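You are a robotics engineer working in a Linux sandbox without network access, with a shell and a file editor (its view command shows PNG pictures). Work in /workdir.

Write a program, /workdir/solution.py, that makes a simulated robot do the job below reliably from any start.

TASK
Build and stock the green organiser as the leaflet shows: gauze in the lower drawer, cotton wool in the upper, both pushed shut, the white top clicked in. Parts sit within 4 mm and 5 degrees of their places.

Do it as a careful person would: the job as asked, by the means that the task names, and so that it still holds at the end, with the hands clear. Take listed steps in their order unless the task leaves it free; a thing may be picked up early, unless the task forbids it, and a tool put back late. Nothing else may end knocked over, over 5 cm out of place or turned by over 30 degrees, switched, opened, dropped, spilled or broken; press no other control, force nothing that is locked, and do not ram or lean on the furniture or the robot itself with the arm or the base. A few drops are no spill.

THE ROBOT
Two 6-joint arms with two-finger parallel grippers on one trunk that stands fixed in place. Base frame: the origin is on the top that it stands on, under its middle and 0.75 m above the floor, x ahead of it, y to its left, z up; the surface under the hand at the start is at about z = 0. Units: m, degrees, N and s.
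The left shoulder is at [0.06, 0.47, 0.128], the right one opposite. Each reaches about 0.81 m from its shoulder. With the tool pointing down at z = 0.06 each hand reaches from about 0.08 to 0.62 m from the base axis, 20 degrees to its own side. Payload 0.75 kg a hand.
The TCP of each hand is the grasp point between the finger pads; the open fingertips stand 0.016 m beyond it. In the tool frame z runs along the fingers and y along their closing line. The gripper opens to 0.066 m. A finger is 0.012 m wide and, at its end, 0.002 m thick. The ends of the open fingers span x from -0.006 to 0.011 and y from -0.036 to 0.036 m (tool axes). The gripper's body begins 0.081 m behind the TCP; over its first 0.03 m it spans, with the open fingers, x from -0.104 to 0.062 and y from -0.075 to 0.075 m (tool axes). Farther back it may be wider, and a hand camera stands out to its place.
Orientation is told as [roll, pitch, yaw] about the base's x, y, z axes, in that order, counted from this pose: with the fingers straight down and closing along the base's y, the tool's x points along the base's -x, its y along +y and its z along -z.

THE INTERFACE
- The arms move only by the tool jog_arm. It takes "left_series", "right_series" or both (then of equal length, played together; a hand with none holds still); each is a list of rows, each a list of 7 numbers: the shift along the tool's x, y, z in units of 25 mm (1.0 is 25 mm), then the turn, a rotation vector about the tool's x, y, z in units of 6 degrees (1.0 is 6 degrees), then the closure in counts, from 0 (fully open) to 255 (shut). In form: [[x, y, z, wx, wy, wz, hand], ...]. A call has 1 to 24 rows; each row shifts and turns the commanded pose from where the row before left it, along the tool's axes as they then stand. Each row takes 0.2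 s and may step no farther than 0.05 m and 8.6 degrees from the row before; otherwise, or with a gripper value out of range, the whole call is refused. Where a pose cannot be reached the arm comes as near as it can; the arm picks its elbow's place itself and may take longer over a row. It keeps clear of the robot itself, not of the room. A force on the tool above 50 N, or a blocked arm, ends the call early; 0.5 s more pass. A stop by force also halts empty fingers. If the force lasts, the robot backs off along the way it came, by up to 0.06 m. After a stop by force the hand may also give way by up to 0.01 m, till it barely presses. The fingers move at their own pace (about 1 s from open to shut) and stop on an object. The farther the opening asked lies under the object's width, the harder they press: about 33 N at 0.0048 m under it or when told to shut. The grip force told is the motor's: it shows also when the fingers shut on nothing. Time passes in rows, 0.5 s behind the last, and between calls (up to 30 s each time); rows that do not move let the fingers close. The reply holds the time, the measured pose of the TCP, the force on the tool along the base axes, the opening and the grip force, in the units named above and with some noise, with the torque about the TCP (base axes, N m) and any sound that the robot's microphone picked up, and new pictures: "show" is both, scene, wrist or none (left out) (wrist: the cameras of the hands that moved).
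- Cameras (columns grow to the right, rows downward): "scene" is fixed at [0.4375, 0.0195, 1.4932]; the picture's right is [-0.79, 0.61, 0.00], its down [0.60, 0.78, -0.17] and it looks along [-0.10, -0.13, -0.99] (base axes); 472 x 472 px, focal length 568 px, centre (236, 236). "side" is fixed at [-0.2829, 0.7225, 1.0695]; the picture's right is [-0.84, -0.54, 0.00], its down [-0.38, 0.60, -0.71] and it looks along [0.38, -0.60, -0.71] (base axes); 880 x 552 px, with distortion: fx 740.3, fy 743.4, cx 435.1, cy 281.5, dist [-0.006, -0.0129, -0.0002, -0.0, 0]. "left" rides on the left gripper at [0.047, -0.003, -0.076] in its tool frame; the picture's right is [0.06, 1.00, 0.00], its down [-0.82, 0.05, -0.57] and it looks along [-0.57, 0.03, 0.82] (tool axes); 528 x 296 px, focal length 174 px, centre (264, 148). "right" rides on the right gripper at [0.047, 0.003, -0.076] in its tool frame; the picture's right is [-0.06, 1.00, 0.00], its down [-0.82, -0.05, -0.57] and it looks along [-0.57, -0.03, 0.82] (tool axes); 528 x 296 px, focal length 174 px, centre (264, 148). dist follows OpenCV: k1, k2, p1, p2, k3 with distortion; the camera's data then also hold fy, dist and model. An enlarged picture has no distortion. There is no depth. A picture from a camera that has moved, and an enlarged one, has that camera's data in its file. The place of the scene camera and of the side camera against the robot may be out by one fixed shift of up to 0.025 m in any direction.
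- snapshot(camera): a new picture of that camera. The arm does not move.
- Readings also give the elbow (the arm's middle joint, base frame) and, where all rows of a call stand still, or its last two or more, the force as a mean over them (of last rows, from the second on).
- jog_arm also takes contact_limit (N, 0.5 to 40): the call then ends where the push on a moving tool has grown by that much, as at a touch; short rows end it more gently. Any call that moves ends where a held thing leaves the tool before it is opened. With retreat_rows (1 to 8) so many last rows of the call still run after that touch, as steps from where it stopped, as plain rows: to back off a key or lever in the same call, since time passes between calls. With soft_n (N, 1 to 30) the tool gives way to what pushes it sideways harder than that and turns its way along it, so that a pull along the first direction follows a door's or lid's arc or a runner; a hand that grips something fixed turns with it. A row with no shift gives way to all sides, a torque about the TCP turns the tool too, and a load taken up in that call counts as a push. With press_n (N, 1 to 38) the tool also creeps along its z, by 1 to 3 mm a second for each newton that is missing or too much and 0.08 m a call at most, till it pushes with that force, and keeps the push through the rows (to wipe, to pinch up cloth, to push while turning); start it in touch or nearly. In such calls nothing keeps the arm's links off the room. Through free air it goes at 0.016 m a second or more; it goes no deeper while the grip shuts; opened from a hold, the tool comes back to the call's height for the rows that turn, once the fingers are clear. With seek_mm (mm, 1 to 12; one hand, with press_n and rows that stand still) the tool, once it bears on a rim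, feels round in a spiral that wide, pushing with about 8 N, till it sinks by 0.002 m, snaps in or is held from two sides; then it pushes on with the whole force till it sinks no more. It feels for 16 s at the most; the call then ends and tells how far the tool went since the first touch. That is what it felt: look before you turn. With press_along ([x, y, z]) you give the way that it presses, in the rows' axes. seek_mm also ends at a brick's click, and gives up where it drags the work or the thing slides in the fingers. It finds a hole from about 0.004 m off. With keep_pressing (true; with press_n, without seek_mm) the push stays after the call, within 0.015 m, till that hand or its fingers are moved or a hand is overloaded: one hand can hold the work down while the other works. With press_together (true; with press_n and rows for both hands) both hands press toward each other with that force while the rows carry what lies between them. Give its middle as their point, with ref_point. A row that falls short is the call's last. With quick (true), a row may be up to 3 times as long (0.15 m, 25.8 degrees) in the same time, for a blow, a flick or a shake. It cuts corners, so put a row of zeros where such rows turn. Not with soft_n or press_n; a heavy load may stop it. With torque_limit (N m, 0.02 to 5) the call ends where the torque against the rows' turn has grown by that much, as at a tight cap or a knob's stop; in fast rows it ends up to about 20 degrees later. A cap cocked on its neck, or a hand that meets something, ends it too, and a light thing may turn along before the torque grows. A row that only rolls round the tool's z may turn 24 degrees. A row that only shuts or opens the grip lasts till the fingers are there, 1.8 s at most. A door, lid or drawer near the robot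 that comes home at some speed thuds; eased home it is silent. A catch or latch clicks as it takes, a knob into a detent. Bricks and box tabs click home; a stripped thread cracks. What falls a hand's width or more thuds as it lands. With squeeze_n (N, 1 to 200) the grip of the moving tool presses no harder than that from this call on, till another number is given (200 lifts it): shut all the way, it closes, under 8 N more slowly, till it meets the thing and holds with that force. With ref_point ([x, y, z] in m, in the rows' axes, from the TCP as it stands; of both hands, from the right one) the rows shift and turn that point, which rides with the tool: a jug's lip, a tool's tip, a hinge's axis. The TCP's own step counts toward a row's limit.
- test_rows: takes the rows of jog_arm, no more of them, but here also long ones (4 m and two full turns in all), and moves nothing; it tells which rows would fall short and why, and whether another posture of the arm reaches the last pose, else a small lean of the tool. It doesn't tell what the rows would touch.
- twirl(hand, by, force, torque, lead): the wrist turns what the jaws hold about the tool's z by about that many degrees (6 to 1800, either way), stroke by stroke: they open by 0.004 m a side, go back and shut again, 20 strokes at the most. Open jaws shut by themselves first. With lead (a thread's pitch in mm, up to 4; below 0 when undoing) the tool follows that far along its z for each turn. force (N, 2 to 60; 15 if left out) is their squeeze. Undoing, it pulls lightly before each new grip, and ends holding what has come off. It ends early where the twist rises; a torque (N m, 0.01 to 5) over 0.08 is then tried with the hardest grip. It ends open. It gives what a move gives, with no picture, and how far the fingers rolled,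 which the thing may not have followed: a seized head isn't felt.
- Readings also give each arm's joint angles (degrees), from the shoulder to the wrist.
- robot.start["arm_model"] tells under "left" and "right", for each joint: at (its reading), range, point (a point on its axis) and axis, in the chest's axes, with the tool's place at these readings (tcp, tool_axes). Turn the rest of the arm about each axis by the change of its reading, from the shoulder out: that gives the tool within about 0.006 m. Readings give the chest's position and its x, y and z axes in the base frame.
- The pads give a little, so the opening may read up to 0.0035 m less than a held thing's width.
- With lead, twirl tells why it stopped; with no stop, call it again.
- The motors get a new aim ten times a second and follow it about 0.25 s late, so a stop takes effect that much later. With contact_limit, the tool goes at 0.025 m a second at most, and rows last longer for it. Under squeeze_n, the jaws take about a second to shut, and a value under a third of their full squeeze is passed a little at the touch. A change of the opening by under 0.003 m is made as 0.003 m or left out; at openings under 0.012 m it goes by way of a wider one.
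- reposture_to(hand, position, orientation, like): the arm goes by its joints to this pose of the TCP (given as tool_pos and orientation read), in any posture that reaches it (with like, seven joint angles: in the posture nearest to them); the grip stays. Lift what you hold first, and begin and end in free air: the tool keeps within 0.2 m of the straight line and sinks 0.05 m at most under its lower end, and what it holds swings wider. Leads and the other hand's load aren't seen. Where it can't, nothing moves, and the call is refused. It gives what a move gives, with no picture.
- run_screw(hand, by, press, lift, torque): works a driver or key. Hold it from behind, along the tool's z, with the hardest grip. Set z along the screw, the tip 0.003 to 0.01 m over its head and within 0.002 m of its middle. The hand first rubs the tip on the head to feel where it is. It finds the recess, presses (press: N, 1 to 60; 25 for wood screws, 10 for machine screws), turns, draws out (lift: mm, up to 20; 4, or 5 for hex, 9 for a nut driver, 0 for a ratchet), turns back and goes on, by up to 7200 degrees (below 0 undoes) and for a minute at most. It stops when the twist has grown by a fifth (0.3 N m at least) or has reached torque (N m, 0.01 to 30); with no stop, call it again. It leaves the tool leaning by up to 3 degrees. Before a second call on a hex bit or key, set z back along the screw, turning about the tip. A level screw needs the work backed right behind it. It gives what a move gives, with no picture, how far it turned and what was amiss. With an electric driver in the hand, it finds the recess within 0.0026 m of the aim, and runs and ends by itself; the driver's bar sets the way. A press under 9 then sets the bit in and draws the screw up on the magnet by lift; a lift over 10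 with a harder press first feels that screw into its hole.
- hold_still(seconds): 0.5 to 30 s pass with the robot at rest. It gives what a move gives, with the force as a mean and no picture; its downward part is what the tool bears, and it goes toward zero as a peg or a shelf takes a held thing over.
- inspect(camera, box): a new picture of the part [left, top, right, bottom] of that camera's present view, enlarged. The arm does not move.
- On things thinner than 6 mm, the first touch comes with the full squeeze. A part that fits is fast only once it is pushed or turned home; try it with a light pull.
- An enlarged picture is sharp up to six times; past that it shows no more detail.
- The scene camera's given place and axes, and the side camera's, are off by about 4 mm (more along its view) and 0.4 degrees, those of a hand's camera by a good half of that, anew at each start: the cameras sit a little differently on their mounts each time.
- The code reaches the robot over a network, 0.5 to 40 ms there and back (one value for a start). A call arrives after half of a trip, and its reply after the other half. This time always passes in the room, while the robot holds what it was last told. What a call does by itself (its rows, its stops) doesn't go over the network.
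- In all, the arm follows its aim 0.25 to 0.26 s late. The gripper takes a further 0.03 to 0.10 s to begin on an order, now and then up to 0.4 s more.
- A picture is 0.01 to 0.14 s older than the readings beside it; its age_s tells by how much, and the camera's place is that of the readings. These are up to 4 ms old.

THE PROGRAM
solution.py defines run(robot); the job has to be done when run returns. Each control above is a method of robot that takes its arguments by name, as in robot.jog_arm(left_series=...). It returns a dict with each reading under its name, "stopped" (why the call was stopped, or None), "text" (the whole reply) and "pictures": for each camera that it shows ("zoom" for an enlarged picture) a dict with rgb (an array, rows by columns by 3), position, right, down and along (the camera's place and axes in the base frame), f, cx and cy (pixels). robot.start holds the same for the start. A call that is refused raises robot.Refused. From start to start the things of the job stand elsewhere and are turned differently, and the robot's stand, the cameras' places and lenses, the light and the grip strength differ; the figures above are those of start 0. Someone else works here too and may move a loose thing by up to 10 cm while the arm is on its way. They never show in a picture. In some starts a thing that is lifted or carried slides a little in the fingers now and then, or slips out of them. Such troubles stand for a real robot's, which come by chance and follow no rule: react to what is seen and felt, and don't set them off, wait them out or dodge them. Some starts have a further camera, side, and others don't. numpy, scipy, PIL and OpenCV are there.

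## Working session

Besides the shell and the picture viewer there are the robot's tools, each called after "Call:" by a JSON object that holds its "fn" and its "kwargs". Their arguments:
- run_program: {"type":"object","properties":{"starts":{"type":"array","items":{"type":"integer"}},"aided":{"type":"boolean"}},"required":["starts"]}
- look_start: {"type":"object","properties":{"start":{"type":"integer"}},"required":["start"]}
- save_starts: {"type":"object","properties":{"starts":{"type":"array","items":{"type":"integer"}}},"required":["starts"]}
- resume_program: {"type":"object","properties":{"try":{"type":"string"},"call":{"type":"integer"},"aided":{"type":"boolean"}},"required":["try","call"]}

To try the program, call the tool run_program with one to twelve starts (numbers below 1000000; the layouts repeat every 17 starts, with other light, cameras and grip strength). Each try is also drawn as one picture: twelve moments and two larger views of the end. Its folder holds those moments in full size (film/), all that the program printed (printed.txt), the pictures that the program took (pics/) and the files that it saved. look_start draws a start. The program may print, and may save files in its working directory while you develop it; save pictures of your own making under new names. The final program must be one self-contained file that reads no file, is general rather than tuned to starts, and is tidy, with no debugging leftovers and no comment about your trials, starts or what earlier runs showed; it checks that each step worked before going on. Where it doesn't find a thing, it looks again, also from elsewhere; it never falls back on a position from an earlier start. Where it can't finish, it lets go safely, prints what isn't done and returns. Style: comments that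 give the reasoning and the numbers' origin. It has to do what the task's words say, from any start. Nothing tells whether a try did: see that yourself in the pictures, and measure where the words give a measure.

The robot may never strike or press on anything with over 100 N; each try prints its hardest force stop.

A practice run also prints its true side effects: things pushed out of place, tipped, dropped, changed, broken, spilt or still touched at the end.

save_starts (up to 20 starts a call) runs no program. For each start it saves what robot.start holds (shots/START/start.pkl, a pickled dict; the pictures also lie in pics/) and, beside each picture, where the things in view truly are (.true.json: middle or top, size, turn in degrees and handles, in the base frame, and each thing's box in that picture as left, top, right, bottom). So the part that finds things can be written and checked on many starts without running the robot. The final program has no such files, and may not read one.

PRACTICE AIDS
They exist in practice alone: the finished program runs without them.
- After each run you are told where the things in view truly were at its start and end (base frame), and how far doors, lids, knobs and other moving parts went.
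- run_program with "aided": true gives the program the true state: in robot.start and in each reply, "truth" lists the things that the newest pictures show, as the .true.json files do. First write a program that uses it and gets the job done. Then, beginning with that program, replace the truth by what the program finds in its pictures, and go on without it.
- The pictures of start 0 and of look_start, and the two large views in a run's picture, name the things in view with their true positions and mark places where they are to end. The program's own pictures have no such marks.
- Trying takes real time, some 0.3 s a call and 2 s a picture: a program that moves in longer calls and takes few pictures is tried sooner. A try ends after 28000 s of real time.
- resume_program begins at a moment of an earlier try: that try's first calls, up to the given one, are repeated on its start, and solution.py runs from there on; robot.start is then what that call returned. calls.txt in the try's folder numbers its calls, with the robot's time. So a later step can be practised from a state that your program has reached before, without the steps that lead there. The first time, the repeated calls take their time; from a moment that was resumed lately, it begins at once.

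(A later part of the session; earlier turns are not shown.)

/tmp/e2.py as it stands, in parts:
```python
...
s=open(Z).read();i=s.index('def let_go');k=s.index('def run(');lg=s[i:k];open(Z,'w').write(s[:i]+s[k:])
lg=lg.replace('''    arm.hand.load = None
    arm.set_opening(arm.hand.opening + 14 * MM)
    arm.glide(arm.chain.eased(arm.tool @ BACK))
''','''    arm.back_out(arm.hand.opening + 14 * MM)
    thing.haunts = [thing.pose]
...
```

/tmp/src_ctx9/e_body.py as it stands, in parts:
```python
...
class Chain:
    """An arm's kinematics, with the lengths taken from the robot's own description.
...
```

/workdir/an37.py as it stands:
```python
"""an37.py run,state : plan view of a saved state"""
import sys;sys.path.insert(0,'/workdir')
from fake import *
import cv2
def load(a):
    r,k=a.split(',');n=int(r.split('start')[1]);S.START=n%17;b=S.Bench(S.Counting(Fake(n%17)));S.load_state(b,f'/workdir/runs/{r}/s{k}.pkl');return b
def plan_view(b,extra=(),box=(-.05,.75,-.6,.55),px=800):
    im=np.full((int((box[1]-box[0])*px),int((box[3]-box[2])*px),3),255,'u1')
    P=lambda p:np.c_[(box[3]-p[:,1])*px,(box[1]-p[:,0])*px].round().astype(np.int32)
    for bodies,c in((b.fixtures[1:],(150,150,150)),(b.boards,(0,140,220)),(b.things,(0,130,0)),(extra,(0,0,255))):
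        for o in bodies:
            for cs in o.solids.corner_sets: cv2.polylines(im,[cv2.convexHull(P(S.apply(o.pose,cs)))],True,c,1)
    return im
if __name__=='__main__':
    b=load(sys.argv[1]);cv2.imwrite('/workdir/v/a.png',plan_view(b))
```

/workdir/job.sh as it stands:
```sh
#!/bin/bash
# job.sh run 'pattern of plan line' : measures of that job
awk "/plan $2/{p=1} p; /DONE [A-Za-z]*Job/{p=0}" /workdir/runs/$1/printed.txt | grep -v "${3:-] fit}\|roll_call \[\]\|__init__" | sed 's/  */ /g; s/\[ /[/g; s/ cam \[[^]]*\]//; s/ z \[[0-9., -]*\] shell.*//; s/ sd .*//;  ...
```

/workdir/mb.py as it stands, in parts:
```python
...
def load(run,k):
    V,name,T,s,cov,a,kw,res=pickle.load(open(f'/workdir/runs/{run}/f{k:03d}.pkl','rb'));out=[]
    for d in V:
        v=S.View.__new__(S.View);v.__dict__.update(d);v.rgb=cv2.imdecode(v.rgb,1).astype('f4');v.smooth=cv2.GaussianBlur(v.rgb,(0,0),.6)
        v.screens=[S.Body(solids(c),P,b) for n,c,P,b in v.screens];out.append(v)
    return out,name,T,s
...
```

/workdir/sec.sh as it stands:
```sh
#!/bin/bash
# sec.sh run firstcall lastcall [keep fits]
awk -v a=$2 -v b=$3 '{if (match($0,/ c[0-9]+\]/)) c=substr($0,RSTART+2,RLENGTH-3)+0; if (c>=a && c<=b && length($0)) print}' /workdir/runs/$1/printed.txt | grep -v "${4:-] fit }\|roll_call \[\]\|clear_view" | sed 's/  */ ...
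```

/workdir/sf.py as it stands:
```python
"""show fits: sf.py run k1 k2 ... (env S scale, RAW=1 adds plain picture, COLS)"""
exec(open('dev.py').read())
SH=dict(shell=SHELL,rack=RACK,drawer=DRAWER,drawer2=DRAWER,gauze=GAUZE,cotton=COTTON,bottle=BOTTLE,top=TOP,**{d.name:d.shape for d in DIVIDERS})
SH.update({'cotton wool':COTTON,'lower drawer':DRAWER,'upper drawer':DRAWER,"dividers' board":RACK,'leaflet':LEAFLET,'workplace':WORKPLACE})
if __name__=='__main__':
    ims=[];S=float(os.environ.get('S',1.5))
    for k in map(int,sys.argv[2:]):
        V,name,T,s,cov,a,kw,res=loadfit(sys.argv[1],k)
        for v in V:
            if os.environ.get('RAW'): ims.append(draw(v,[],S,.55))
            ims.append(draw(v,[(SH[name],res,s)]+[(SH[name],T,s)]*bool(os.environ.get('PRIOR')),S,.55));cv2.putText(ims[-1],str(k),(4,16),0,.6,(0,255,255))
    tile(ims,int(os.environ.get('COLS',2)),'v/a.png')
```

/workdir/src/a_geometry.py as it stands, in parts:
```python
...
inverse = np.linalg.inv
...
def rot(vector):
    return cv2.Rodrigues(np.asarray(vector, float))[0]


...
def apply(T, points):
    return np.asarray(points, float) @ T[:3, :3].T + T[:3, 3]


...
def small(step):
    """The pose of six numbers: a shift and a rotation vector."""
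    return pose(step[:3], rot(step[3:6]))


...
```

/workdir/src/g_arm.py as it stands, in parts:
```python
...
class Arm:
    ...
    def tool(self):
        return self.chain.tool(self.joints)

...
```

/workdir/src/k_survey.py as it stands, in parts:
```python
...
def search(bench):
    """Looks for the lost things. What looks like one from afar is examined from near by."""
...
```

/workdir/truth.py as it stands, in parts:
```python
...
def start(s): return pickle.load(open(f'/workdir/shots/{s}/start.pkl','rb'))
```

```bash
cd /workdir && cat > an51.py <<'EOF'
import sys,re,numpy as np
np.set_printoptions(precision=1,suppress=True)
vec=lambda s:np.array(s.replace(',',' ').split(),float)
for run in sys.argv[1:]:
    prev=None;job=''
    for l in open(f'runs/{run}/printed.txt'):
        if m:=re.search(r'plan (\w+) (\w+)',l): job=m[1]+m[2];g=re.search(r'(left|right) cost',l)[1][0]
        if job.startswith('DrawerJob') and '] measure' in l and 'ERR' in l:
            v=vec(re.search(r'measure \[(.*?)\]',l)[1]);e=vec(re.search(r'ERR \[(.*?)\]',l)[1]);m=re.search(r'shell \[(.*?)\] (\S+)',l);s=np.r_[vec(m[1])[:2]*1e3,float(m[2])]
            sill=2.2 if 'lower' in job else 46.5
            if prev is not None and -156<prev[0][1]<-150.5 and prev[0][2]-sill<8 and v[1]>prev[0][1]+1:
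                p,pe,ps=prev
                print(run[:3],run[-3:],job[9],g,re.search(r' c\d+',l)[0],'hover x %.1f z %.1f pitch %.1f roll %.1f'%(p[0]+74.35,p[2]-sill,p[3],p[4]),'E',pe,'| depth %.0f z %.1f pitch %.1f'%(v[1]+150.7-e[1],v[2]-sill,v[3]),'E',e,'shell',s-ps)
            prev=v,e,s
EOF
python3 an51.py $(ls runs | grep '^02[456]') | sed 's/  */ /g; s/\[ /[/g' | sort -k3,3
```

```text
024 103 l l c398 hover x -0.3 z 4.0 pitch 0.3 roll -0.3 E [-0.4 -0.1 -0.9] | depth 13 z 1.1 pitch 0.3 E [0.7 -0.6 -0.8] shell [3. -1. 0.]
024 107 l r c497 hover x -1.0 z 5.1 pitch 0.1 roll 0.1 E [0.8 0.5 -1.3] | depth 15 z 0.5 pitch 0.1 E [1.6 0.7 -1.1] shell [0. 0. 0.]
024 110 l l c410 hover x -0.6 z 3.8 pitch -0.0 roll -0.0 E [-2.1 1. -1.1] | depth 11 z 1.6 pitch 0.1 E [-1.1 1.1 -0.3] shell [3. -2. 0.]
024 117 l r c392 hover x 0.6 z 4.5 pitch 0.1 roll 0.1 E [0.5 1.1 -1.7] | depth 13 z 0.1 pitch 0.1 E [0.6 1.4 -1.7] shell [0. 0. 0.]
024 135 l l c416 hover x -0.7 z 2.5 pitch 0.3 roll 0.1 E [-1.2 2.8 -2.4] | depth -1 z 2.5 pitch -0.2 E [-0.5 3.2 -2.4] shell [9. -1. -1.]
024 135 l l c441 hover x 1.0 z 6.4 pitch -0.7 roll -0.4 E [-0.6 2.6 -1.9] | depth 10 z 0.5 pitch 0.0 E [0. 2.9 -2.7] shell [2. -1. 0.]
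024 135 l l c465 hover x 0.3 z 5.3 pitch 0.1 roll 0.1 E [-0.2 3.1 -2.2] | depth 11 z -0.4 pitch -0.2 E [-0.8 3. -2.6] shell [0. 0. 0.]
025 105 l r c347 hover x -1.2 z 4.1 pitch 0.0 roll 0.0 E [0.3 0.2 0.1] | depth 10 z 0.2 pitch 0.0 E [-1. 1.4 -0.3] shell [1. 1. 0.]
025 106 l r c340 hover x 0.6 z 4.1 pitch 0.0 roll 0.0 E [2.2 1.2 -1. ] | depth 10 z 0.4 pitch 0.4 E [2. 1.2 -1.7] shell [0. 0. 0.]
025 108 l l c454 hover x 0.9 z 5.6 pitch 0.3 roll 0.1 E [-1.7 -0.5 -1.7] | depth 11 z -0.1 pitch 0.1 E [-2. -1. -2.] shell [0. 0. 0.]
025 112 l r c394 hover x 0.4 z 6.4 pitch -1.2 roll 0.1 E [2.9 -0.7 -1.5] | depth 4 z 2.1 pitch -0.3 E [0.5 0.6 -1. ] shell [5. 1. -2.]
025 112 l r c410 hover x -0.0 z 5.6 pitch -0.1 roll 0.2 E [0.7 -0.3 -1.5] | depth 8 z 1.6 pitch -0.4 E [1.6 1.5 -1.4] shell [2. 0. 0.]
025 113 l l c337 hover x 0.8 z 4.5 pitch -0.1 roll -0.3 E [-1.3 1.4 -0.5] | depth 11 z -0.2 pitch 0.1 E [-3. -0.5 -0.8] shell [0. 0. 0.]
025 114 l l c455 hover x 3.6 z 3.4 pitch 0.4 roll -0.1 E [-0.3 -16.1 -0.1] | depth 15 z -0.3 pitch 0.8 E [-2. -11.5 -1. ] shell [9. -4. -2.]
025 114 l l c471 hover x 0.5 z 5.2 pitch 0.5 roll 0.0 E [-2.2 -15. -0.3] | depth 14 z 1.1 pitch 0.3 E [-2.7 -11.2 -0.5] shell [9. -3. -2.]
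025 114 l l c501 hover x -0.6 z 4.6 pitch 0.1 roll 0.2 E [-2.2 -14.2 -0.9] | depth 16 z 0.0 pitch 0.2 E [-0.8 -15.7 -0.6] shell [8. -3. -1.]
025 115 l l c356 hover x -0.3 z 3.4 pitch -0.1 roll -0.1 E [-1.3 0.8 -1.2] | depth 9 z 0.2 pitch 0.1 E [-0.3 0.8 -0.6] shell [1. 0. 0.]
025 116 l r c363 hover x -0.6 z 6.2 pitch -0.9 roll -0.2 E [1.5 -2.4 -1.2] | depth 12 z 1.0 pitch 0.2 E [-0.1 -2.7 -1.9] shell [2. 0. -1.]
025 134 l r c340 hover x 0.4 z 5.2 pitch -0.0 roll -0.2 E [0.7 -0.9 -0.8] | depth 11 z 0.5 pitch -0.2 E [0.8 0.1 -1.1] shell [1. 0. 0.]
026 108 l l c433 hover x 0.5 z 3.9 pitch -0.0 roll -0.1 E [-0.7 2.1 -1.6] | depth 10 z 0.2 pitch 0.1 E [0.3 2.2 -1.7] shell [0. -1. 0.]
026 114 l l c440 hover x 0.6 z 5.4 pitch 0.5 roll -0.0 E [-0.5 0.2 -1.3] | depth 0 z 0.6 pitch 0.0 E [-3.9 4. -1.2] shell [7. -2. -2.]
026 114 l l c457 hover x 1.4 z 5.6 pitch -0.1 roll -0.1 E [-2.2 1.1 -1. ] | depth 7 z 0.2 pitch -0.1 E [-1. 1.2 -0.5] shell [1. -1. 0.]
026 116 l r c361 hover x 0.5 z 5.2 pitch -0.6 roll 0.0 E [-0.1 -1.3 -0.5] | depth 10 z 0.6 pitch 0.4 E [-0.3 0.4 -1.4] shell [2. 0. -1.]
026 121 l r c381 hover x 0.0 z 4.4 pitch 0.3 roll -0.0 E [0.7 -0.1 -0.5] | depth 8 z -0.2 pitch 0.8 E [0.1 1. -0.2] shell [2. 0. -1.]
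026 136 l l c412 hover x 0.2 z 4.6 pitch 0.1 roll 0.2 E [0.2 -1.1 -0. ] | depth 13 z 0.8 pitch 0.0 E [-0.3 -1.2 -0.8] shell [0. 0. 0.]
026 137 l l c355 hover x 1.5 z 5.4 pitch 0.0 roll -0.4 E [-1.8 -0.9 -0.3] | depth 8 z 0.9 pitch 0.1 E [-2.1 -0.1 -0.9] shell [3. -1. 0.]
026 141 l r c374 hover x 1.6 z 4.3 pitch 0.1 roll -0.4 E [2.4 0.6 -1.2] | depth 8 z 1.0 pitch 0.0 E [0.4 1.2 -0.6] shell [2. 1. -1.]
026 143 l l c405 hover x -0.5 z 2.3 pitch -0.1 roll -0.1 E [-0.3 -1.9 -1.7] | depth 13 z 0.0 pitch 0.2 E [-0.4 -1.5 -1.1] shell [1. 0. 0.]
026 144 l l c371 hover x -0.2 z 3.9 pitch 0.3 roll -0.0 E [-0.4 -1.4 -0.8] | depth 13 z 0.8 pitch 0.3 E [-1.5 -1.5 -1. ] shell [0. 0. 0.]
026 145 l l c370 hover x 0.6 z 4.7 pitch -0.8 roll -0.2 E [-2.7 0.2 -0.9] | depth 11 z 0.2 pitch -0.2 E [-0.8 0.2 -0.8] shell [1. -1. 1.]
024 103 u l c495 hover x -0.3 z 4.7 pitch 0.3 roll -0.0 E [-0.3 -0.1 -1.1] | depth 14 z 0.1 pitch 0.1 E [-0.5 -0.1 -0.8] shell [1. -1. 0.]
024 107 u l c612 hover x -1.4 z 3.5 pitch 0.2 roll 0.4 E [-0.7 2.8 -2.1] | depth 11 z -0.0 pitch 0.1 E [-0.7 1.4 -1.8] shell [0. -1. 0.]
024 110 u l c550 hover x -0.4 z 5.0 pitch 0.2 roll -0.2 E [-0.3 1.8 0.1] | depth 0 z -1.4 pitch -0.2 E [-3. 2.8 -1.4] shell [7. -2. -1.]
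024 110 u l c571 hover x 0.5 z 4.7 pitch -0.1 roll -0.1 E [0. 2.2 -0.2] | depth 13 z 1.1 pitch -0.4 E [0.4 1.2 0.2] shell [0. -1. 0.]
024 111 u l c484 hover x -0.5 z 4.5 pitch 0.6 roll 0.4 E [-3.2 3.3 -1.3] | depth 12 z 0.4 pitch -0.1 E [-1. 2.2 -0.5] shell [1. -1. 1.]
024 135 u l c576 hover x -0.6 z 4.7 pitch -0.1 roll -0.0 E [-2.6 2.8 -1.3] | depth 11 z 1.1 pitch -0.1 E [-2.4 3. -1.4] shell [0. 0. 0.]
025 105 u l c442 hover x -0.3 z 3.6 pitch -0.1 roll 0.2 E [0.4 -0.1 -1.5] | depth 11 z 0.1 pitch -0.0 E [0.7 0.4 -1.4] shell [0. 0. 0.]
025 106 u l c442 hover x 0.3 z 5.6 pitch 0.8 roll 0.2 E [-0.2 1.8 -1.8] | depth 9 z -0.0 pitch 0.1 E [-0.9 2. -2.5] shell [1. 0. 0.]
025 108 u l c862 hover x 1.3 z 5.5 pitch -0.3 roll -0.1 E [-1.1 2.2 -1.5] | depth 10 z 0.3 pitch 0.1 E [-0.7 0.6 -1.4] shell [0. 0. 0.]
025 108 u r c587 hover x 1.0 z 4.7 pitch 0.2 roll 0.3 E [-0.3 -2. -0.5] | depth 12 z 2.0 pitch 0.6 E [-0.6 1.3 1.5] shell [0. 0. 0.]
025 108 u r c598 hover x 0.5 z 0.1 pitch -0.1 roll -0.0 E [0.1 -1.2 -0.5] | depth -2 z 4.4 pitch 0.4 E [-0.9 -1.3 0.2] shell [0. 0. 0.]
025 108 u r c605 hover x -1.1 z 4.4 pitch 0.4 roll 0.1 E [-0.9 -1.3 0.2] | depth 10 z 1.7 pitch 0.7 E [-1.1 0.9 1.2] shell [0. 0. 0.]
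025 108 u r c627 hover x -0.6 z 4.5 pitch 0.5 roll -1.1 E [-0.7 -1.8 0.2] | depth 11 z 4.9 pitch 0.6 E [1.4 0.6 1.7] shell [2. 0. 0.]
025 108 u r c642 hover x 1.0 z 2.9 pitch 1.1 roll -1.0 E [1.4 1.2 1.4] | depth 9 z 3.0 pitch 0.2 E [-1.3 1.4 1.6] shell [0. 1. -1.]
025 108 u r c673 hover x -0.3 z 5.2 pitch 0.3 roll 0.1 E [-1.1 -1.1 0.1] | depth 11 z 2.5 pitch 0.9 E [-0.2 1.7 1.1] shell [1. 0. 0.]
025 108 u r c686 hover x 0.3 z 2.3 pitch 1.0 roll -0.2 E [-0.6 1.2 0.8] | depth 10 z 2.9 pitch 0.2 E [0.7 0.9 1.5] shell [0. 0. 0.]
025 108 u r c715 hover x 0.5 z 5.5 pitch -0.5 roll 0.5 E [0.9 -1. -0.5] | depth 12 z 2.4 pitch 0.3 E [0.3 0.9 0.9] shell [0. 1. 0.]
025 108 u r c735 hover x -0.9 z 6.6 pitch -0.7 roll 0.8 E [0.3 -1.4 -0.2] | depth 10 z 2.1 pitch 0.7 E [-0.8 2.3 1.6] shell [1. 0. -1.]
025 108 u r c767 hover x 1.8 z 5.4 pitch -0.2 roll -0.4 E [-1.1 0. -0.6] | depth 10 z 2.8 pitch 0.5 E [-0.3 1.3 1.4] shell [0. 0. 0.]
025 108 u r c778 hover x 1.7 z 4.1 pitch -0.5 roll -0.4 E [-1.2 -1.1 -0. ] | depth 12 z 2.1 pitch 0.3 E [-0.5 -0.2 0.7] shell [0. 0. 0.]
025 112 u l c511 hover x 0.7 z 3.6 pitch 0.1 roll -0.2 E [-0.5 1.7 -0.7] | depth 8 z 0.5 pitch 0.1 E [-0.5 2. -0.8] shell [0. 0. 0.]
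025 113 u l c440 hover x -0.1 z 4.0 pitch -0.4 roll 0.0 E [-1.2 1. -1.2] | depth -1 z 2.0 pitch -0.2 E [-1.5 3.5 -1.5] shell [7. -1. -1.]
025 113 u l c457 hover x -0.5 z 3.4 pitch 0.6 roll -0.1 E [-1.5 0. -1.9] | depth 9 z 1.5 pitch 0.4 E [-1.2 0.5 -2.1] shell [3. -1. 0.]
025 115 u l c462 hover x 0.3 z 3.7 pitch 0.2 roll 0.1 E [-2.4 1.1 -1.6] | depth 8 z -0.3 pitch 0.0 E [-2. 1.2 -0.8] shell [2. -1. 0.]
025 116 u l c517 hover x -0.9 z 4.1 pitch -0.1 roll 0.2 E [-2.6 -0.9 0.4] | depth 13 z 2.3 pitch 0.3 E [-2.1 -0.3 0.5] shell [0. 0. 0.]
025 116 u l c538 hover x -0.5 z 3.8 pitch 0.8 roll 0.1 E [-2.2 -1.2 -0. ] | depth 12 z 2.8 pitch 0.4 E [-2.7 -3.2 -0.1] shell [2. -1. 0.]
025 116 u l c553 hover x -1.3 z 1.7 pitch 0.9 roll 0.2 E [-2.1 -1.6 -0.2] | depth 12 z 1.7 pitch 0.1 E [-2. -1.2 -0.1] shell [0. 0. 0.]
025 134 u l c482 hover x 0.2 z 4.4 pitch 0.8 roll 0.1 E [-0.2 -1.8 -1. ] | depth 10 z 1.4 pitch 0.5 E [-1.3 0.6 -1.3] shell [2. -1. -1.]
026 108 u r c538 hover x 0.0 z 5.9 pitch 0.4 roll -0.4 E [-0.7 1.3 0.7] | depth 9 z 1.7 pitch 0.3 E [-1. 1.6 0. ] shell [0. 0. 0.]
026 114 u l c611 hover x -1.3 z 4.7 pitch 0.2 roll 0.1 E [-2.5 0.9 -0.6] | depth 10 z 1.2 pitch -0.2 E [-2.5 0.6 -0.2] shell [0. -1. 0.]
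026 116 u l c485 hover x 0.4 z 5.8 pitch 0.5 roll 0.4 E [1. -3.1 0.1] | depth 11 z 2.3 pitch 0.2 E [-1.6 0.8 1.4] shell [1. 0. -1.]
026 121 u l c484 hover x 0.1 z 6.1 pitch 0.0 roll -0.1 E [0.7 0.2 -0.8] | depth 9 z 1.9 pitch 0.1 E [-1.8 0.9 -1.1] shell [3. -2. 0.]
026 136 u l c525 hover x 0.2 z 2.9 pitch 1.4 roll 0.3 E [-0.7 -2.2 0.7] | depth 17 z 1.5 pitch -0.0 E [-0.8 -2.3 0.4] shell [0. 0. 0.]
026 137 u l c475 hover x -0.4 z 2.5 pitch 0.1 roll 0.1 E [-1.5 0.5 0.1] | depth 8 z 1.4 pitch 0.1 E [-2.4 1.2 -0. ] shell [2. 0. 0.]
026 141 u l c484 hover x -0.4 z 5.6 pitch 0.1 roll -0.0 E [-2.5 3.3 -2.1] | depth 11 z 0.6 pitch -0.3 E [1. 1.4 -2.3] shell [0. -1. 1.]
026 143 u l c505 hover x -1.7 z 4.2 pitch 0.3 roll 0.1 E [-1.6 0. -1.1] | depth 11 z 0.1 pitch 0.0 E [-3.2 0.4 -0.3] shell [1. -1. 0.]
026 144 u l c492 hover x 0.5 z 6.1 pitch -0.8 roll 0.5 E [-1.4 -1.1 0. ] | depth 12 z 1.9 pitch 0.1 E [-2.1 -0.2 -0.4] shell [1. -1. 0.]
026 145 u l c484 hover x -1.5 z 2.7 pitch 0.3 roll 0.2 E [-1.9 -1.6 -0.2] | depth 13 z 1.1 pitch 0.1 E [-0.7 -1.5 0.1] shell [1. 0. 0.]
```

```bash
cd /workdir && W=170 ./sec.sh 026_start114 396 413 xx; echo; ./job.sh 026_start116 'DrawerJob upper' xx | tail -22; echo;  ./job.sh 026_start144 'DrawerJob upper' xx | tail -32
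```

```text
[1188s c396] fit 148 lower drawer: 0-14 match 0.71 sup 37 ev 136 d [-0.29 0.23 -0.02 -0.01 0.09 0.07]
[1189s c396] measure [-75.15 -153.48 6.29 -0.06 0.53 0.31] ERR [-0.8 -0.9 -0.59] yaw 0.3 tilt 1 z [0.005, 0.046] shell [0.355, -0.119, 0.049] -102.0
[1195s c400] fit 149 shell: 0-14 match 0.58 sup 10 ev 153 d [3.85 8.39 1.45 0.1 -0.18 -1.92]
[1201s c400] fit 150 shell*: 0-7 match 0.54 sup 294 ev 130 d [-2.79 10.58 -2.01 -0.25 0.52 -1.64]
lower drawer: the shell is not where it should be
[1310s c413] fit 151 shell*: match 0.69 sup 671 ev 377 d [0.86 1.13 -3.55 -0.34 0.09 -1.21]
[1310s c413] examine shell True at [36.2 -11.6 5.17] err [-45. -11. -1.] 11.6s

c488] fit 159 shell: 0-14 match 0.51 sup 24 ev 179 d [-0. 0.02 -0.1 -0.06 0.03 -0.03]
c488] fit 160 shell*: 0-14 match 0.52 sup 25 ev 179 d [-0. 0.03 -0.1 -0.07 0.03 -0.03]
c490] fit 161 upper drawer: 0-14 match 0.64 sup 99 ev 129 d [-0.2 -2.03 -0.22 -0.62 -0.35 0.31]
c490] fit 162 upper drawer*: 0-14 match 0.64 sup 99 ev 130 d [-0.2 -2.1 -0.26 -0.63 -0.37 0.31]
c490] [-74.18 -108.18 47.51 -0.27 -0.5 0.46] ERR [-1.94 -0.74 0.06] yaw -0.5 tilt 1
c495] fit 163 shell: 0-14 match 0.64 sup 201 ev 273 d [0.15 0.1 0.08 0.06 -0.04 -0.03]
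c497] fit 164 upper drawer: 0-14 match 0.66 sup 132 ev 144 d [0.38 1.98 -0.16 0.7 0.43 -0.27]
c497] fit 165 upper drawer*: 0-14 match 0.66 sup 132 ev 144 d [0.38 1.99 -0.15 0.7 0.43 -0.28]
c497] [-74.87 -57.02 47.54 0.22 0.09 -0.14] ERR [-0.8 1.32 1.04] yaw -0.1 tilt 0
c504] fit 166 shell: 0-14 match 0.61 sup 240 ev 299 d [-0.47 0.78 -1.07 0.01 0.52 0.37]
c506] fit 167 upper drawer: 0-14 match 0.54 sup 87 ev 105 d [0.24 -0.5 -0.21 -0.14 -0.12 -0.22]
c506] fit 168 upper drawer*: 0-14 match 0.54 sup 87 ev 105 d [0.22 -0.46 -0.15 -0.12 -0.1 -0.21]
c506] [-74.56 -57.32 47.36 0.03 0. -0.38] ERR [-0.53 1.08 0.87] yaw -0.4 tilt 0
c507] reach_for left cost [0.39] z [0.68 -0.12 -0.72] width 0.0 28.4s
c511] fit 169 shell: 0-14 match 0.61 sup 286 ev 319 d [-0.02 0.4 -0.07 -0.1 -0.02 -0.14]
c513] fit 170 upper drawer: 0-14 match 0.39 sup 68 ev 37 d [0.85 0.06 0.56 -0.19 -0.13 0.03]
c513] fit 171 upper drawer*: 7-14 match 0.45 sup 101 ev 29 d [0.9 -2.91 1.5 -0.17 -0.16 -0.01]
upper drawer: the upper drawer is not where it should be
c516] fit 172 shell*: match 0.57 sup 405 ev 190 d [0.2 0.26 -0.34 0.33 0.29 0.37]
c516] fit 173 upper drawer*: match 0.70 sup 89 ev 50 d [-1.26 3.2 1.56 -0.41 -0.23 -0.53]
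c516] examine upper drawer True at [38.11 -6.1 7.06] err [197. -122. 44.] 3.8s
c516] do DONE DrawerJob upper drawer [0.93 1.91 2.06] 174.9s

c492] [-74.16 -138.58 48.4 0.15 -0.3 -0.07] ERR [-2.12 -0.24 -0.42] yaw -0.1 tilt 1
c495] fit 167 shell: 0-7 match 0.55 sup 304 ev 139 d [-0.04 -0.02 -0.02 -0.02 0.01 0.05]
c495] fit 168 shell*: 0-7 match 0.55 sup 304 ev 140 d [-0.03 -0.02 -0.02 -0.02 0.01 0.05]
c497] fit 169 upper drawer: 0-14 match 0.66 sup 94 ev 164 d [0.42 0.88 0.54 -0.06 0.1 0.25]
c497] fit 170 upper drawer*: 0-14 match 0.65 sup 94 ev 163 d [0.42 0.88 0.54 -0.06 0.1 0.25]
c497] [-73.89 -105.71 47.78 -0.1 0.14 0.37] ERR [-1.65 0.54 -0.04] yaw -0.6 tilt 0
c502] fit 171 shell: 0-14 match 0.58 sup 205 ev 271 d [0.05 -0.05 -0.01 0. 0.01 0.02]
c504] fit 172 upper drawer: 0-14 match 0.59 sup 147 ev 174 d [0.82 0.76 -1.22 0.14 0.34 -0.14]
c504] fit 173 upper drawer*: 0-14 match 0.59 sup 147 ev 174 d [0.82 0.76 -1.22 0.14 0.34 -0.14]
c504] [-73.77 -59.34 47.1 0.04 0.08 0.11] ERR [-0.57 1.02 0.26] yaw 0.1 tilt 0
c515] fit 174 shell: 0-14 match 0.61 sup 139 ev 241 d [-0.05 -0.47 -1.66 -0.05 0.23 0.38]
c517] fit 175 upper drawer: 0-14 match 0.63 sup 105 ev 120 d [0.18 -0.27 -0.14 -0.13 -0.01 0.09]
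c517] fit 176 upper drawer*: 0-14 match 0.62 sup 104 ev 119 d [0.18 -0.27 -0.14 -0.13 -0.01 0.09]
c517] [-73.44 -59.54 47.12 -0.08 0.12 0.22] ERR [-0.21 0.85 0.29] yaw 0.2 tilt 0
c518] reach_for left cost [0.41] z [0.68 0.12 -0.72] width 0.0 35.5s
c522] fit 177 shell: 0-14 match 0.56 sup 183 ev 237 d [0.12 0.47 0. -0.16 0.02 0.04]
c524] fit 178 upper drawer: 0-14 match 0.40 sup 55 ev 33 d [-0.07 -0.13 2.52 0. 0.47 0.51]
c524] fit 179 upper drawer*: 0-7 match 0.47 sup 69 ev 18 d [-0.27 -0.13 2.4 0.11 0.41 0.04]
upper drawer: the upper drawer is not where it should be
c528] fit 180 shell*: match 0.60 sup 359 ev 179 d [-0.13 0.58 -0.01 0.04 0.03 0.07]
c528] fit 181 upper drawer*: match 0.47 sup 93 ev 32 d [-1.82 -8.49 6.11 -1.27 -0.07 0.02]
c528] examine upper drawer True at [39.56 0.64 5.87] err [235. -98. 47.] 3.5s
c535] fit 182 shell: 0-14 match 0.57 sup 155 ev 261 d [-0.93 -1.1 -1.92 -0.16 0.2 0.42]
c537] fit 183 upper drawer: 7-14 match 0.43 sup 54 ev 16 d [0.04 0.51 0.12 -0.15 -0.02 -0.39]
c537] fit 184 upper drawer*: 7-14 match 0.43 sup 55 ev 16 d [0.05 0.52 0.13 -0.15 -0.03 -0.39]
c537] [-77.18 -10.12 52.17 -1.4 -0.11 -0.36] ERR [-4.18 -8.03 5.6 ] yaw -0.4 tilt 0
c538] reach_for left cost [0.41] z [0.68 0.12 -0.72] width 0.0 22.2s
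c542] fit 185 shell: 0-14 match 0.57 sup 164 ev 270 d [0.04 0.23 0.07 -0.03 0.03 -0.05]
c544] fit 186 upper drawer: 0-14 match 0.50 sup 68 ev 49 d [0.28 -0.05 2.64 -0.19 0.24 0.57]
c544] fit 187 upper drawer*: 0-14 match 0.50 sup 68 ev 48 d [0.32 0.24 2.61 -0.1 0.33 0.38]
c544] [-74.04 -1.21 48.37 -0.21 0.05 0.47] ERR [-0.82 0.68 1.59] yaw 0.5 tilt 0
c544] do DONE DrawerJob upper drawer [1.08 0.59 2.28] 232.8s
```

```bash
cd /workdir && S=1.3 python3 sf.py 026_start144 178 181 && cp v/a.png v/b.png; for r in $(ls runs | grep '^02[56]'); do grep -B3 'DONE DrawerJob' runs/$r/printed.txt | grep 'fit.*drawer' | sed 's/.*fit \([0-9]*\) \(.\).*: \(.*\) match \(.*\) sup \(.*\) ev \([-0-9]*\).*/\2 \4 \6/' | awk '{a[$1]=$0} END {printf "%s | %s ;  ", a["l"], a["u"]}'; done
```

```text
l 0.46 49 | u 0.47 38 ;  l 0.57 42 | u 0.61 54 ;  l 0.58 53 | u 0.45 48 ;  l 0.45 17 | u 0.65 37 ;  l 0.46 40 | u 0.60 50 ;   |  ;  l 0.49 51 | u 0.74 24 ;  l 0.46 31 | u 0.44 26 ;   |  ;  l 0.51 31 | u 0.49 47 ;  l 0.53 49 | u 0.45 26 ;  l 0.43 34 | u 0.44 65 ;  l 0.45 45 |  ;  l 0.42 23 | u 0.53 58 ;  l 0.46 28 | u 0.55 44 ;  l 0.56 23 | u 0.42 53 ;  l 0.52 40 | u 0.61 59 ;  l 0.47 48 | u 0.49 38 ;  l 0.52 31 | u 0.50 48 ;  l 0.44 38 | u 0.48 36 ;  
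```

View /workdir/v/b.png

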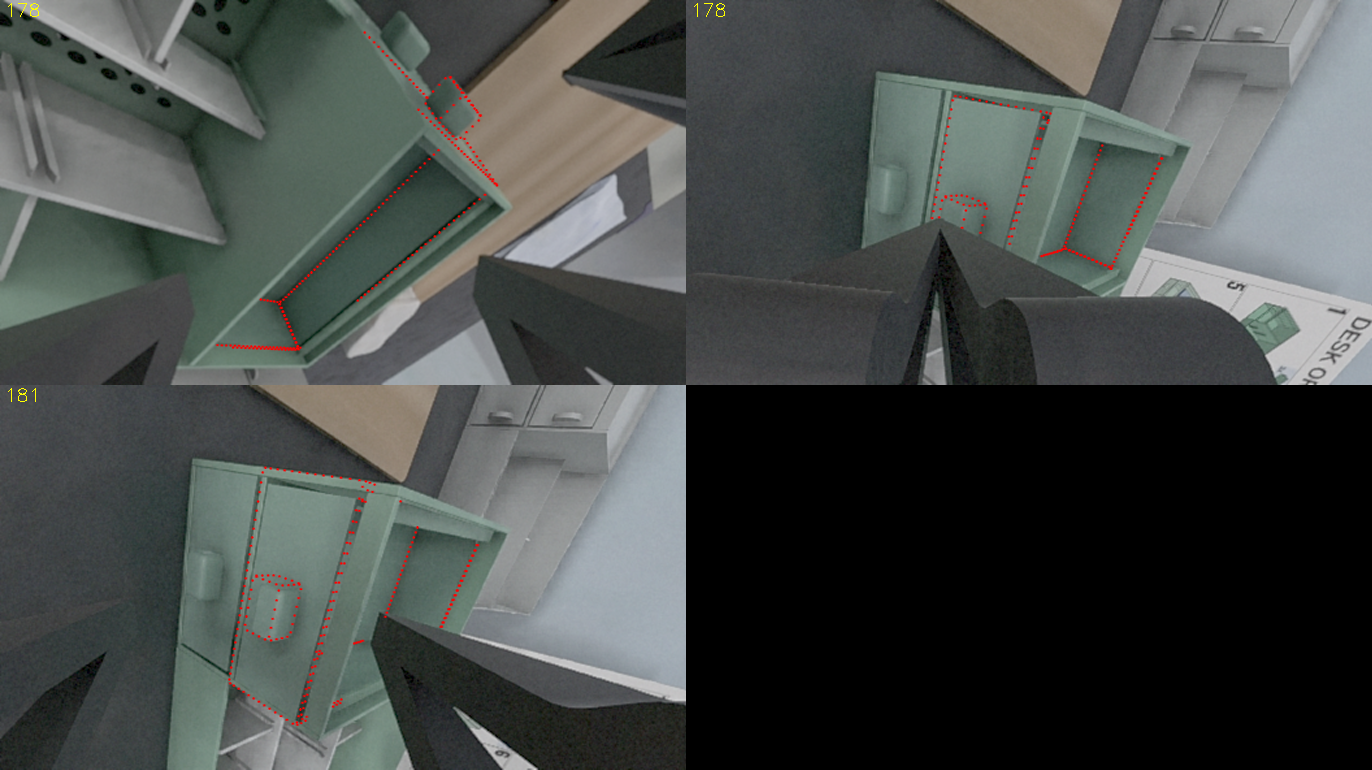

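```bash
cd /workdir && cat an39.py; python3 - <<'EOF'
import pickle,numpy as np
np.set_printoptions(precision=3,suppress=True)
s=pickle.load(open('runs/026_start114/s504.pkl','rb'))
for a in s['arms']:
    if a['hand'][1]: print(np.linalg.inv(a['hand'][2]))
EOF
W=200 ./sec.sh 026_start114 489 512 xx; echo;  ./job.sh 026_start114 'BottleJob'; ./job.sh 026_start136 'BottleJob'
```

```text
"""an39.py run,state name: kinematic run of one job from a saved state"""
from an37 import *
b=load(sys.argv[1]);f=b.robot.robot
for a in b.arms: f.T[a.name]=a.read_tool;a.forget_command()
t=next(t for t in b.things if t.name.startswith(sys.argv[2]));j=S.HANDLING[t.shape](b,t)
say=S.say;S.say=lambda *a: say(*a) if a[0] in('plan','do') else None
j.do();print(S.numbers(S.inverse(b.shell_origin)@b.shell.pose)*S.U6)
[[ 0.036 -0.995  0.098 -0.001]
 [-0.937  0.     0.348 -0.005]
 [-0.346 -0.105 -0.932  0.018]
 [ 0.     0.     0.     1.   ]]
[1510s c489] fit 189 lower drawer: 0-14 match 0.43 sup 48 ev 33 d [0.66 -0.46 0.57 -0.21 -0.12 0.22]
[1511s c489] fit 190 lower drawer*: 0-14 match 0.43 sup 48 ev 34 d [0.62 -0.46 0.54 -0.21 -0.11 0.22]
[1511s c489] measure [-73.77 -1.76 2.67 -0.23 -0.12 0.23] ERR [0.42 -0.65 -0.28] yaw -0.8 shell [0.372, -0.125, 0.049] -106.0 11.3s
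[1511s c489] do DONE DrawerJob lower drawer [0.94 0.64 0.92] 459.0s
[1521s c491] plan StockJob gauze left cost [7.54] at [-1.57 -5.47 23.38] z [0.1 0.34 -0.93] x [0.04 -0.94 -0.34] end [-74.35 -1.3 81. ]
[1528s c494] fit 191 gauze*: match 0.74 sup 86 ev 48 d [-2.91 -1.86 1.8 -1.39 -0.78 -0.69]
[1529s c496] fit 192 gauze: match 0.77 sup 85 ev 51 d [0.29 0.12 -0.58 0.77 -0.22 -0. ]
[1538s c504] take ('width', 0.0501, 5.6) 16.5s
gauze: no arm can get there
[1549s c512] fit 193 gauze*: match 0.81 sup 91 ev 57 d [0.53 0.87 -2.76 0.1 0.28 0.12]
[1549s c512] examine gauze True at [52.16 10.31 1.51] err [-3. 8. -4.]
[1573s c512] plan SetAside gauze left cost [3.54] at [-0. -10.28 20.68] z [0. 0.64 -0.77] x [-0. -0.77 -0.64] end [-51.91 -188.23 -0.25]

c684] plan BottleJob bottle right cost [0.6] z [0. 0.5 -0.87]
c693] take ('width', 0.0213, 24.5) 14.0s
c705] [81.11 44.24 118.23 -0.41 0.28 -0.47] ERR [0.14 0.63 -0.57] yaw 24.5 tilt 0
c710] [79.88 45.44 74.45 -0.69 0.26 -0.34] ERR [0.34 0.46 -0.38] yaw 24.7 tilt 0
c720] [80.56 47.69 9.96 0.11 0.05 -0.2 ] ERR [0.12 0.74 -2.41] yaw 24.8 tilt 1
c724] [80.65 47.9 9.77 0.2 -0.07 -0.29] ERR [0.1 0.88 -2.6 ] yaw 24.7 tilt 1
c732] [81.41 46.68 13.46 0.09 -0.05 -0.1 ] ERR [-0.34 0.44 -2.81] yaw 23.9 tilt 1
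c739] [79. 47.57 1.36 -0.01 0.08 -0.02] ERR [-0.22 0.03 -1.2 ] yaw 25.0 tilt 0
c739] plan BottleJob bottle right cost [0.86] z [0. 0.5 -0.87]
c753] take ('width', 0.0213, 25.2) 21.5s
c761] [82.45 48. 120.08 0.04 0.37 0.11] ERR [-0.53 0.36 3.33] yaw 25.1 tilt 0
c766] [80.93 46.01 70.63 -0.63 0.24 -0.21] ERR [-0.53 0.46 0.7 ] yaw 24.8 tilt 0
c772] [82.05 46.84 74.41 -0.27 0.4 -0.59] ERR [-0.2 0.71 -0.42] yaw 24.4 tilt 0
c779] [80.08 47.43 11.62 0.08 0.79 -0.13] ERR [-0.61 0.25 -1.7 ] yaw 24.9 tilt 0
c791] [84.51 46.38 1.23 0.29 0.04 -0.03] ERR [-0.49 1.09 -1.34] yaw 25.0 tilt 0
c791] plan BottleJob bottle right cost [0.9] z [0. 0.5 -0.87]
c802] take ('width', 0.0213, 25.2) 15.7s
c807] [82.38 48.9 119.83 0.88 0. -0.42] ERR [0.27 -0.26 1.07] yaw 25.6 tilt 1
c812] [79.95 46.3 72.7 -0.48 -0.02 -0.58] ERR [-0.57 -0.09 -0.17] yaw 24.4 tilt 0
c821] [78.53 47.98 11.95 0.21 0.55 -0.35] ERR [-0.24 0.24 -2.37] yaw 24.7 tilt 1
c826] [81.96 47.64 11.85 0.33 -0.16 -0.49] ERR [-0.59 -0.03 -2.47] yaw 24.5 tilt 1
c833] [79.76 46.16 1.74 -0.38 0.01 -0.01] ERR [-0.73 -0.34 -0.82] yaw 25.0 tilt 0
c833] do DONE BottleJob bottle [1.84 0.72 0.59] 244.7s
c596] plan BottleJob bottle right cost [0.18] z [-0.13 -0.22 -0.97]
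c607] take ('width', 0.021, 32.6) 22.9s
c619] [82.69 48.26 116.61 0.6 0.75 -150.19] ERR [0.19 1.22 0.36] yaw -7.2 tilt 1
c624] [81.04 45.23 74.75 0.41 -0.38 -149.02] ERR [0.67 0.64 -0.63] yaw -7.0 tilt 0
c630] [79.06 49.08 13. -0.77 0.61 -150.11] ERR [0.23 1.01 -3.06] yaw -7.1 tilt 1
c638] [78.35 48.82 1.18 -0.1 -0.02 -0.01] ERR [-0.18 0.99 -1.19] yaw -38.0 tilt 0
c638] plan BottleJob bottle right cost [0.4] z [0. 0.26 -0.97]
c651] take ('width', 0.021, 33.5) 19.3s
c658] [82.8 49.1 116.78 -0.64 -0.06 0.14] ERR [0.24 1.37 0.54] yaw -38.9 tilt 0
c664] [82.09 46.17 72.7 -0.21 -0.23 -1.52] ERR [0.76 0.77 0.27] yaw -39.5 tilt 1
c669] [81.39 48.47 12.61 0.19 -0.11 -0.56] ERR [-0.12 0.76 -2.46] yaw -39.6 tilt 1
c680] [81.6 49.84 1.28 -0.33 -0.01 -0.02] ERR [-0.09 0.7 -1.09] yaw -40.0 tilt 0
c680] plan BottleJob bottle right cost [0.62] z [0. 0.26 -0.97]
c693] take ('width', 0.021, 33.0) 20.6s
c700] [80.19 46.13 117.54 0.54 -0.3 -0.45] ERR [-0.14 0.83 0.32] yaw -39.4 tilt 1
c705] [81.45 47.69 74.33 -0.03 -0. -0.13] ERR [0.18 1.16 -0.06] yaw -39.1 tilt 0
c714] [80.71 45.93 12.11 0.06 0.63 0.07] ERR [0.32 1.25 -1.98] yaw -38.9 tilt 1
c725] [81.22 46.64 1.21 0.06 0.01 -0.01] ERR [0.09 0.99 -1.17] yaw -40.0 tilt 0
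c725] do DONE BottleJob bottle [0.35 0.35 1.04] 236.0s
```

```bash
cd /workdir && cat > an52.py <<'EOF'
"""bottle: tool path (shell frame) from last held measure to release"""
import sys,re,pickle,numpy as np;sys.path.insert(0,'/workdir');import solution as S,truth
np.set_printoptions(precision=1,suppress=True)
vec=lambda s:np.array(s.replace(',',' ').split(),float)
for run in sys.argv[1:]:
    n=int(run.split('start')[1]);st=truth.start(n%17);M=pickle.load(open(f'runs/{run}/moves.pkl','rb'));job='';prev=None
    for l in open(f'runs/{run}/printed.txt'):
        if m:=re.search(r'plan (\w+) .*(left|right) cost',l): job,arm=m[1],m[2]
        if job=='BottleJob' and '] measure' in l and 'ERR' in l:
            v=vec(re.search(r'measure \[(.*?)\]',l)[1]);e=vec(re.search(r'ERR \[(.*?)\]',l)[1]);c=int(re.search(r' c(\d+)',l)[1]);yaw=float(re.search(r'shell \[.*?\] (\S+)',l)[1])
            if prev and 6<prev[1][2]<20 and v[2]<4:
                ch=S.Chain(st['arm_model'][arm],np.array(st['chest position']));ms=[m for m in M if prev[0]<m['call']<c and m['arm']==arm];R=S.rot(S.EZ*yaw*S.DEG)
                T0=ch.tool(ms[0]['q0']);mid=S.apply(S.inverse(T0),T0[:3,3]-.055*S.EZ);p0=S.apply(S.small(prev[1]/S.U6),.055*S.EZ)*1e3-(81.56,46.86,57.2)
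                f=lambda q:p0+(S.apply(ch.tool(q),mid)-S.apply(T0,mid))@R*1e3
                print(run[1:3],run[-3:],'held',p0,len(ms)-2,'steered',f(ms[-2]['q0']),'down',f(ms[-2]['q1']),'open',f(ms[-1]['q0']),'true end',(v[:3]-e-(81.56,46.86,0))[:2],'Eheld',prev[2][:2],'Eend',e[:2])
            prev=c,v,e
EOF
python3 an52.py $(ls runs | grep '^02[456]') | sed 's/  */ /g; s/\[ /[/g'
```

```text
24 103 held [0.7 0.8 12.4] 1 steered [0.3 -0. 12. ] down [-0.6 0.4 4.4] open [-0.5 0.1 3.1] true end [-0.2 1.5] Eheld [-1.1 -0.5] Eend [-0.9 -1.2]
24 107 held [-1.4 -1. 13.1] 5 steered [-0.3 0.6 13.3] down [-1. -0.8 2.2] open [-1.1 -0.9 2.2] true end [6.4 -1. ] Eheld [-5.8 0.4] Eend [-2.5 -0.4]
24 107 held [-0.6 -0.4 13. ] 5 steered [-0.2 0.1 10.2] down [-0.4 -0.1 1.2] open [-1. -0.7 1.1] true end [0.5 -1.7] Eheld [-1.9 0.5] Eend [-1.9 0.8]
24 111 held [-1.4 -1.5 11.3] 5 steered [1. 0.7 11.7] down [0.7 0.4 1.7] open [0.8 1. 1.4] true end [2.7 -0.2] Eheld [-3. -1.4] Eend [-2.8 -0.8]
24 135 held [-0.2 -0.8 13.5] 5 steered [-0.3 0.7 11.7] down [0.1 -0. 0.1] open [0.4 0.1 0.1] true end [-2.1 -1.4] Eheld [0.4 1. ] Eend [-0.9 0.7]
25 105 held [-1.6 2.2 12.6] 5 steered [1.3 0.9 10. ] down [0.8 3. 3.8] open [0.7 3. 4.4] true end [1.1 2.9] Eheld [0.2 1. ] Eend [-0.9 0.6]
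25 105 held [-0.1 0.2 11. ] 0 steered [-0.1 0.2 11. ] down [-1.9 0.8 3.7] open [-1.4 0.7 3.2] true end [-1.7 1.4] Eheld [-1. -0.1] Eend [-0.6 -0.5]
25 105 held [-0.3 -0.2 9.9] 0 steered [-0.3 -0.2 9.9] down [-0.9 0.1 1.9] open [0. 0. 1.4] true end [-1. -0.5] Eheld [-0.2 0.4] Eend [-0.5 0.4]
25 106 held [-1. 1.4 11.5] 5 steered [0.4 0.6 10.6] down [2. 1.7 2.7] open [2. 2.3 3.5] true end [3.4 2.9] Eheld [-2.3 -0.6] Eend [-2.3 -0.7]
25 106 held [-0.3 -0.2 11.9] 0 steered [-0.3 -0.2 11.9] down [-1.6 -1. 3.3] open [-1.3 -1.3 3.3] true end [-0.8 0.1] Eheld [-1.5 -1.2] Eend [-1.7 -1. ]
25 106 held [0.9 0.3 11. ] 4 steered [-0.3 0.5 12.4] down [-0.5 0.5 3.2] open [0.3 0.8 2.2] true end [1.2 1. ] Eheld [-1.3 -0.6] Eend [-1.9 -1. ]
25 112 held [-0.2 -0.1 12.5] 0 steered [-0.2 -0.1 12.5] down [-0.5 -0.3 3.6] open [-0.6 0.2 3.8] true end [0.6 -0.6] Eheld [-0.8 0.2] Eend [-0.9 -0.2]
25 113 held [-0.8 0.8 11.9] 2 steered [0.6 0.2 12. ] down [0.4 0.9 1.3] open [-0.3 1.5 2. ] true end [0.8 1. ] Eheld [-0.6 0.1] Eend [-0.8 -0.1]
25 115 held [-0.4 -0.1 12. ] 0 steered [-0.4 -0.1 12. ] down [-0.2 0.2 4.3] open [0.6 1.3 4.7] true end [0.2 1.8] Eheld [-0.8 0.7] Eend [-0.9 -0.6]
25 134 held [0. 0.5 10.5] 5 steered [0.4 0.5 10.5] down [0. -0.1 2.9] open [0. -0.1 2.8] true end [0.5 1.6] Eheld [-0.3 -0.1] Eend [-0.9 -0.6]
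26 108 held [-0.2 0.6 11.9] 1 steered [-0.4 0.7 11.9] down [-1.5 1.4 3.6] open [-0.6 2.9 3.9] true end [-1.2 1.7] Eheld [-0.8 -0.1] Eend [-0.3 -0.7]
26 114 held [-0.2 -0.3 11.3] 0 steered [-0.2 -0.3 11.3] down [-1.5 0.2 2.8] open [-1.5 0.2 2.8] true end [-2.3 0.7] Eheld [-0.3 0.4] Eend [-0.2 0. ]
26 114 held [-0.7 0.5 9.4] 5 steered [0.7 -0. 11.2] down [0.9 -0.1 1.2] open [0.9 -0.1 0.1] true end [3.4 -1.6] Eheld [-0.6 0.2] Eend [-0.5 1.1]
26 114 held [0.2 0.5 9.6] 0 steered [0.2 0.5 9.6] down [-1.3 0.2 3.1] open [-1.2 0.1 2.8] true end [-1.1 -0.4] Eheld [-0.6 -0. ] Eend [-0.7 -0.3]
26 116 held [1. 0.1 10.5] 5 steered [0.8 0.3 9.3] down [0.6 1.4 2.8] open [1. 1.4 2.5] true end [-1. 1.8] Eheld [0.9 0.1] Eend [1.1 -0.1]
26 121 held [0.9 0.5 11.3] 1 steered [0.2 -0.3 11.1] down [0.2 0.4 3.5] open [0.6 0.9 3.5] true end [0.4 0.5] Eheld [-1.8 0.5] Eend [-1.6 0.6]
26 136 held [-1.9 1.9 10.8] 1 steered [0.2 0.1 10.5] down [-0.5 1.2 2.6] open [-0.5 1.2 2.6] true end [-3. 1.] Eheld [0.2 1. ] Eend [-0.2 1. ]
26 136 held [-0.3 1.4 10.4] 4 steered [0.1 -0.1 9.4] down [0.4 2.8 3.3] open [0.3 2.7 3.1] true end [0.1 2.3] Eheld [-0.1 0.8] Eend [-0.1 0.7]
26 136 held [-0.2 -1. 9.9] 4 steered [-0.2 0.2 10.1] down [0.5 0.1 0.5] open [0.5 0.1 0.5] true end [-0.4 -1.2] Eheld [0.3 1.2] Eend [0.1 1. ]
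26 137 held [0.6 0.9 10.1] 5 steered [0.8 0.1 9.5] down [-0.1 1.5 4. ] open [-1.1 1.4 4.7] true end [-0.2 0.6] Eheld [-0.1 0.4] Eend [-0.9 0.9]
26 141 held [-0.3 0.3 13.5] 1 steered [0.3 -0.1 12.4] down [-1. 0.2 3.8] open [-0.9 0.1 3.8] true end [-0.8 0.8] Eheld [-0.5 -0.6] Eend [-0.9 -0.8]
26 143 held [-0.7 -0.2 12.3] 4 steered [0.6 0.2 10.8] down [0.7 -0.4 0.7] open [1.1 -0.2 0.8] true end [-0.2 -0.1] Eheld [0.4 0.1] Eend [0.3 -0.4]
26 144 held [1. -0.8 11.9] 5 steered [-0.4 -0.1 10.1] down [0.5 -1.9 2.5] open [0.3 -1.6 2.5] true end [-0.5 -1.9] Eheld [0.6 0.2] Eend [0.3 0.8]
26 145 held [0.9 1.1 10.2] 5 steered [0.7 1.2 11.3] down [0.5 0.4 1.2] open [0.6 0. 0.6] true end [1.3 2. ] Eheld [-0.3 0.1] Eend [-0.4 -0.4]
```

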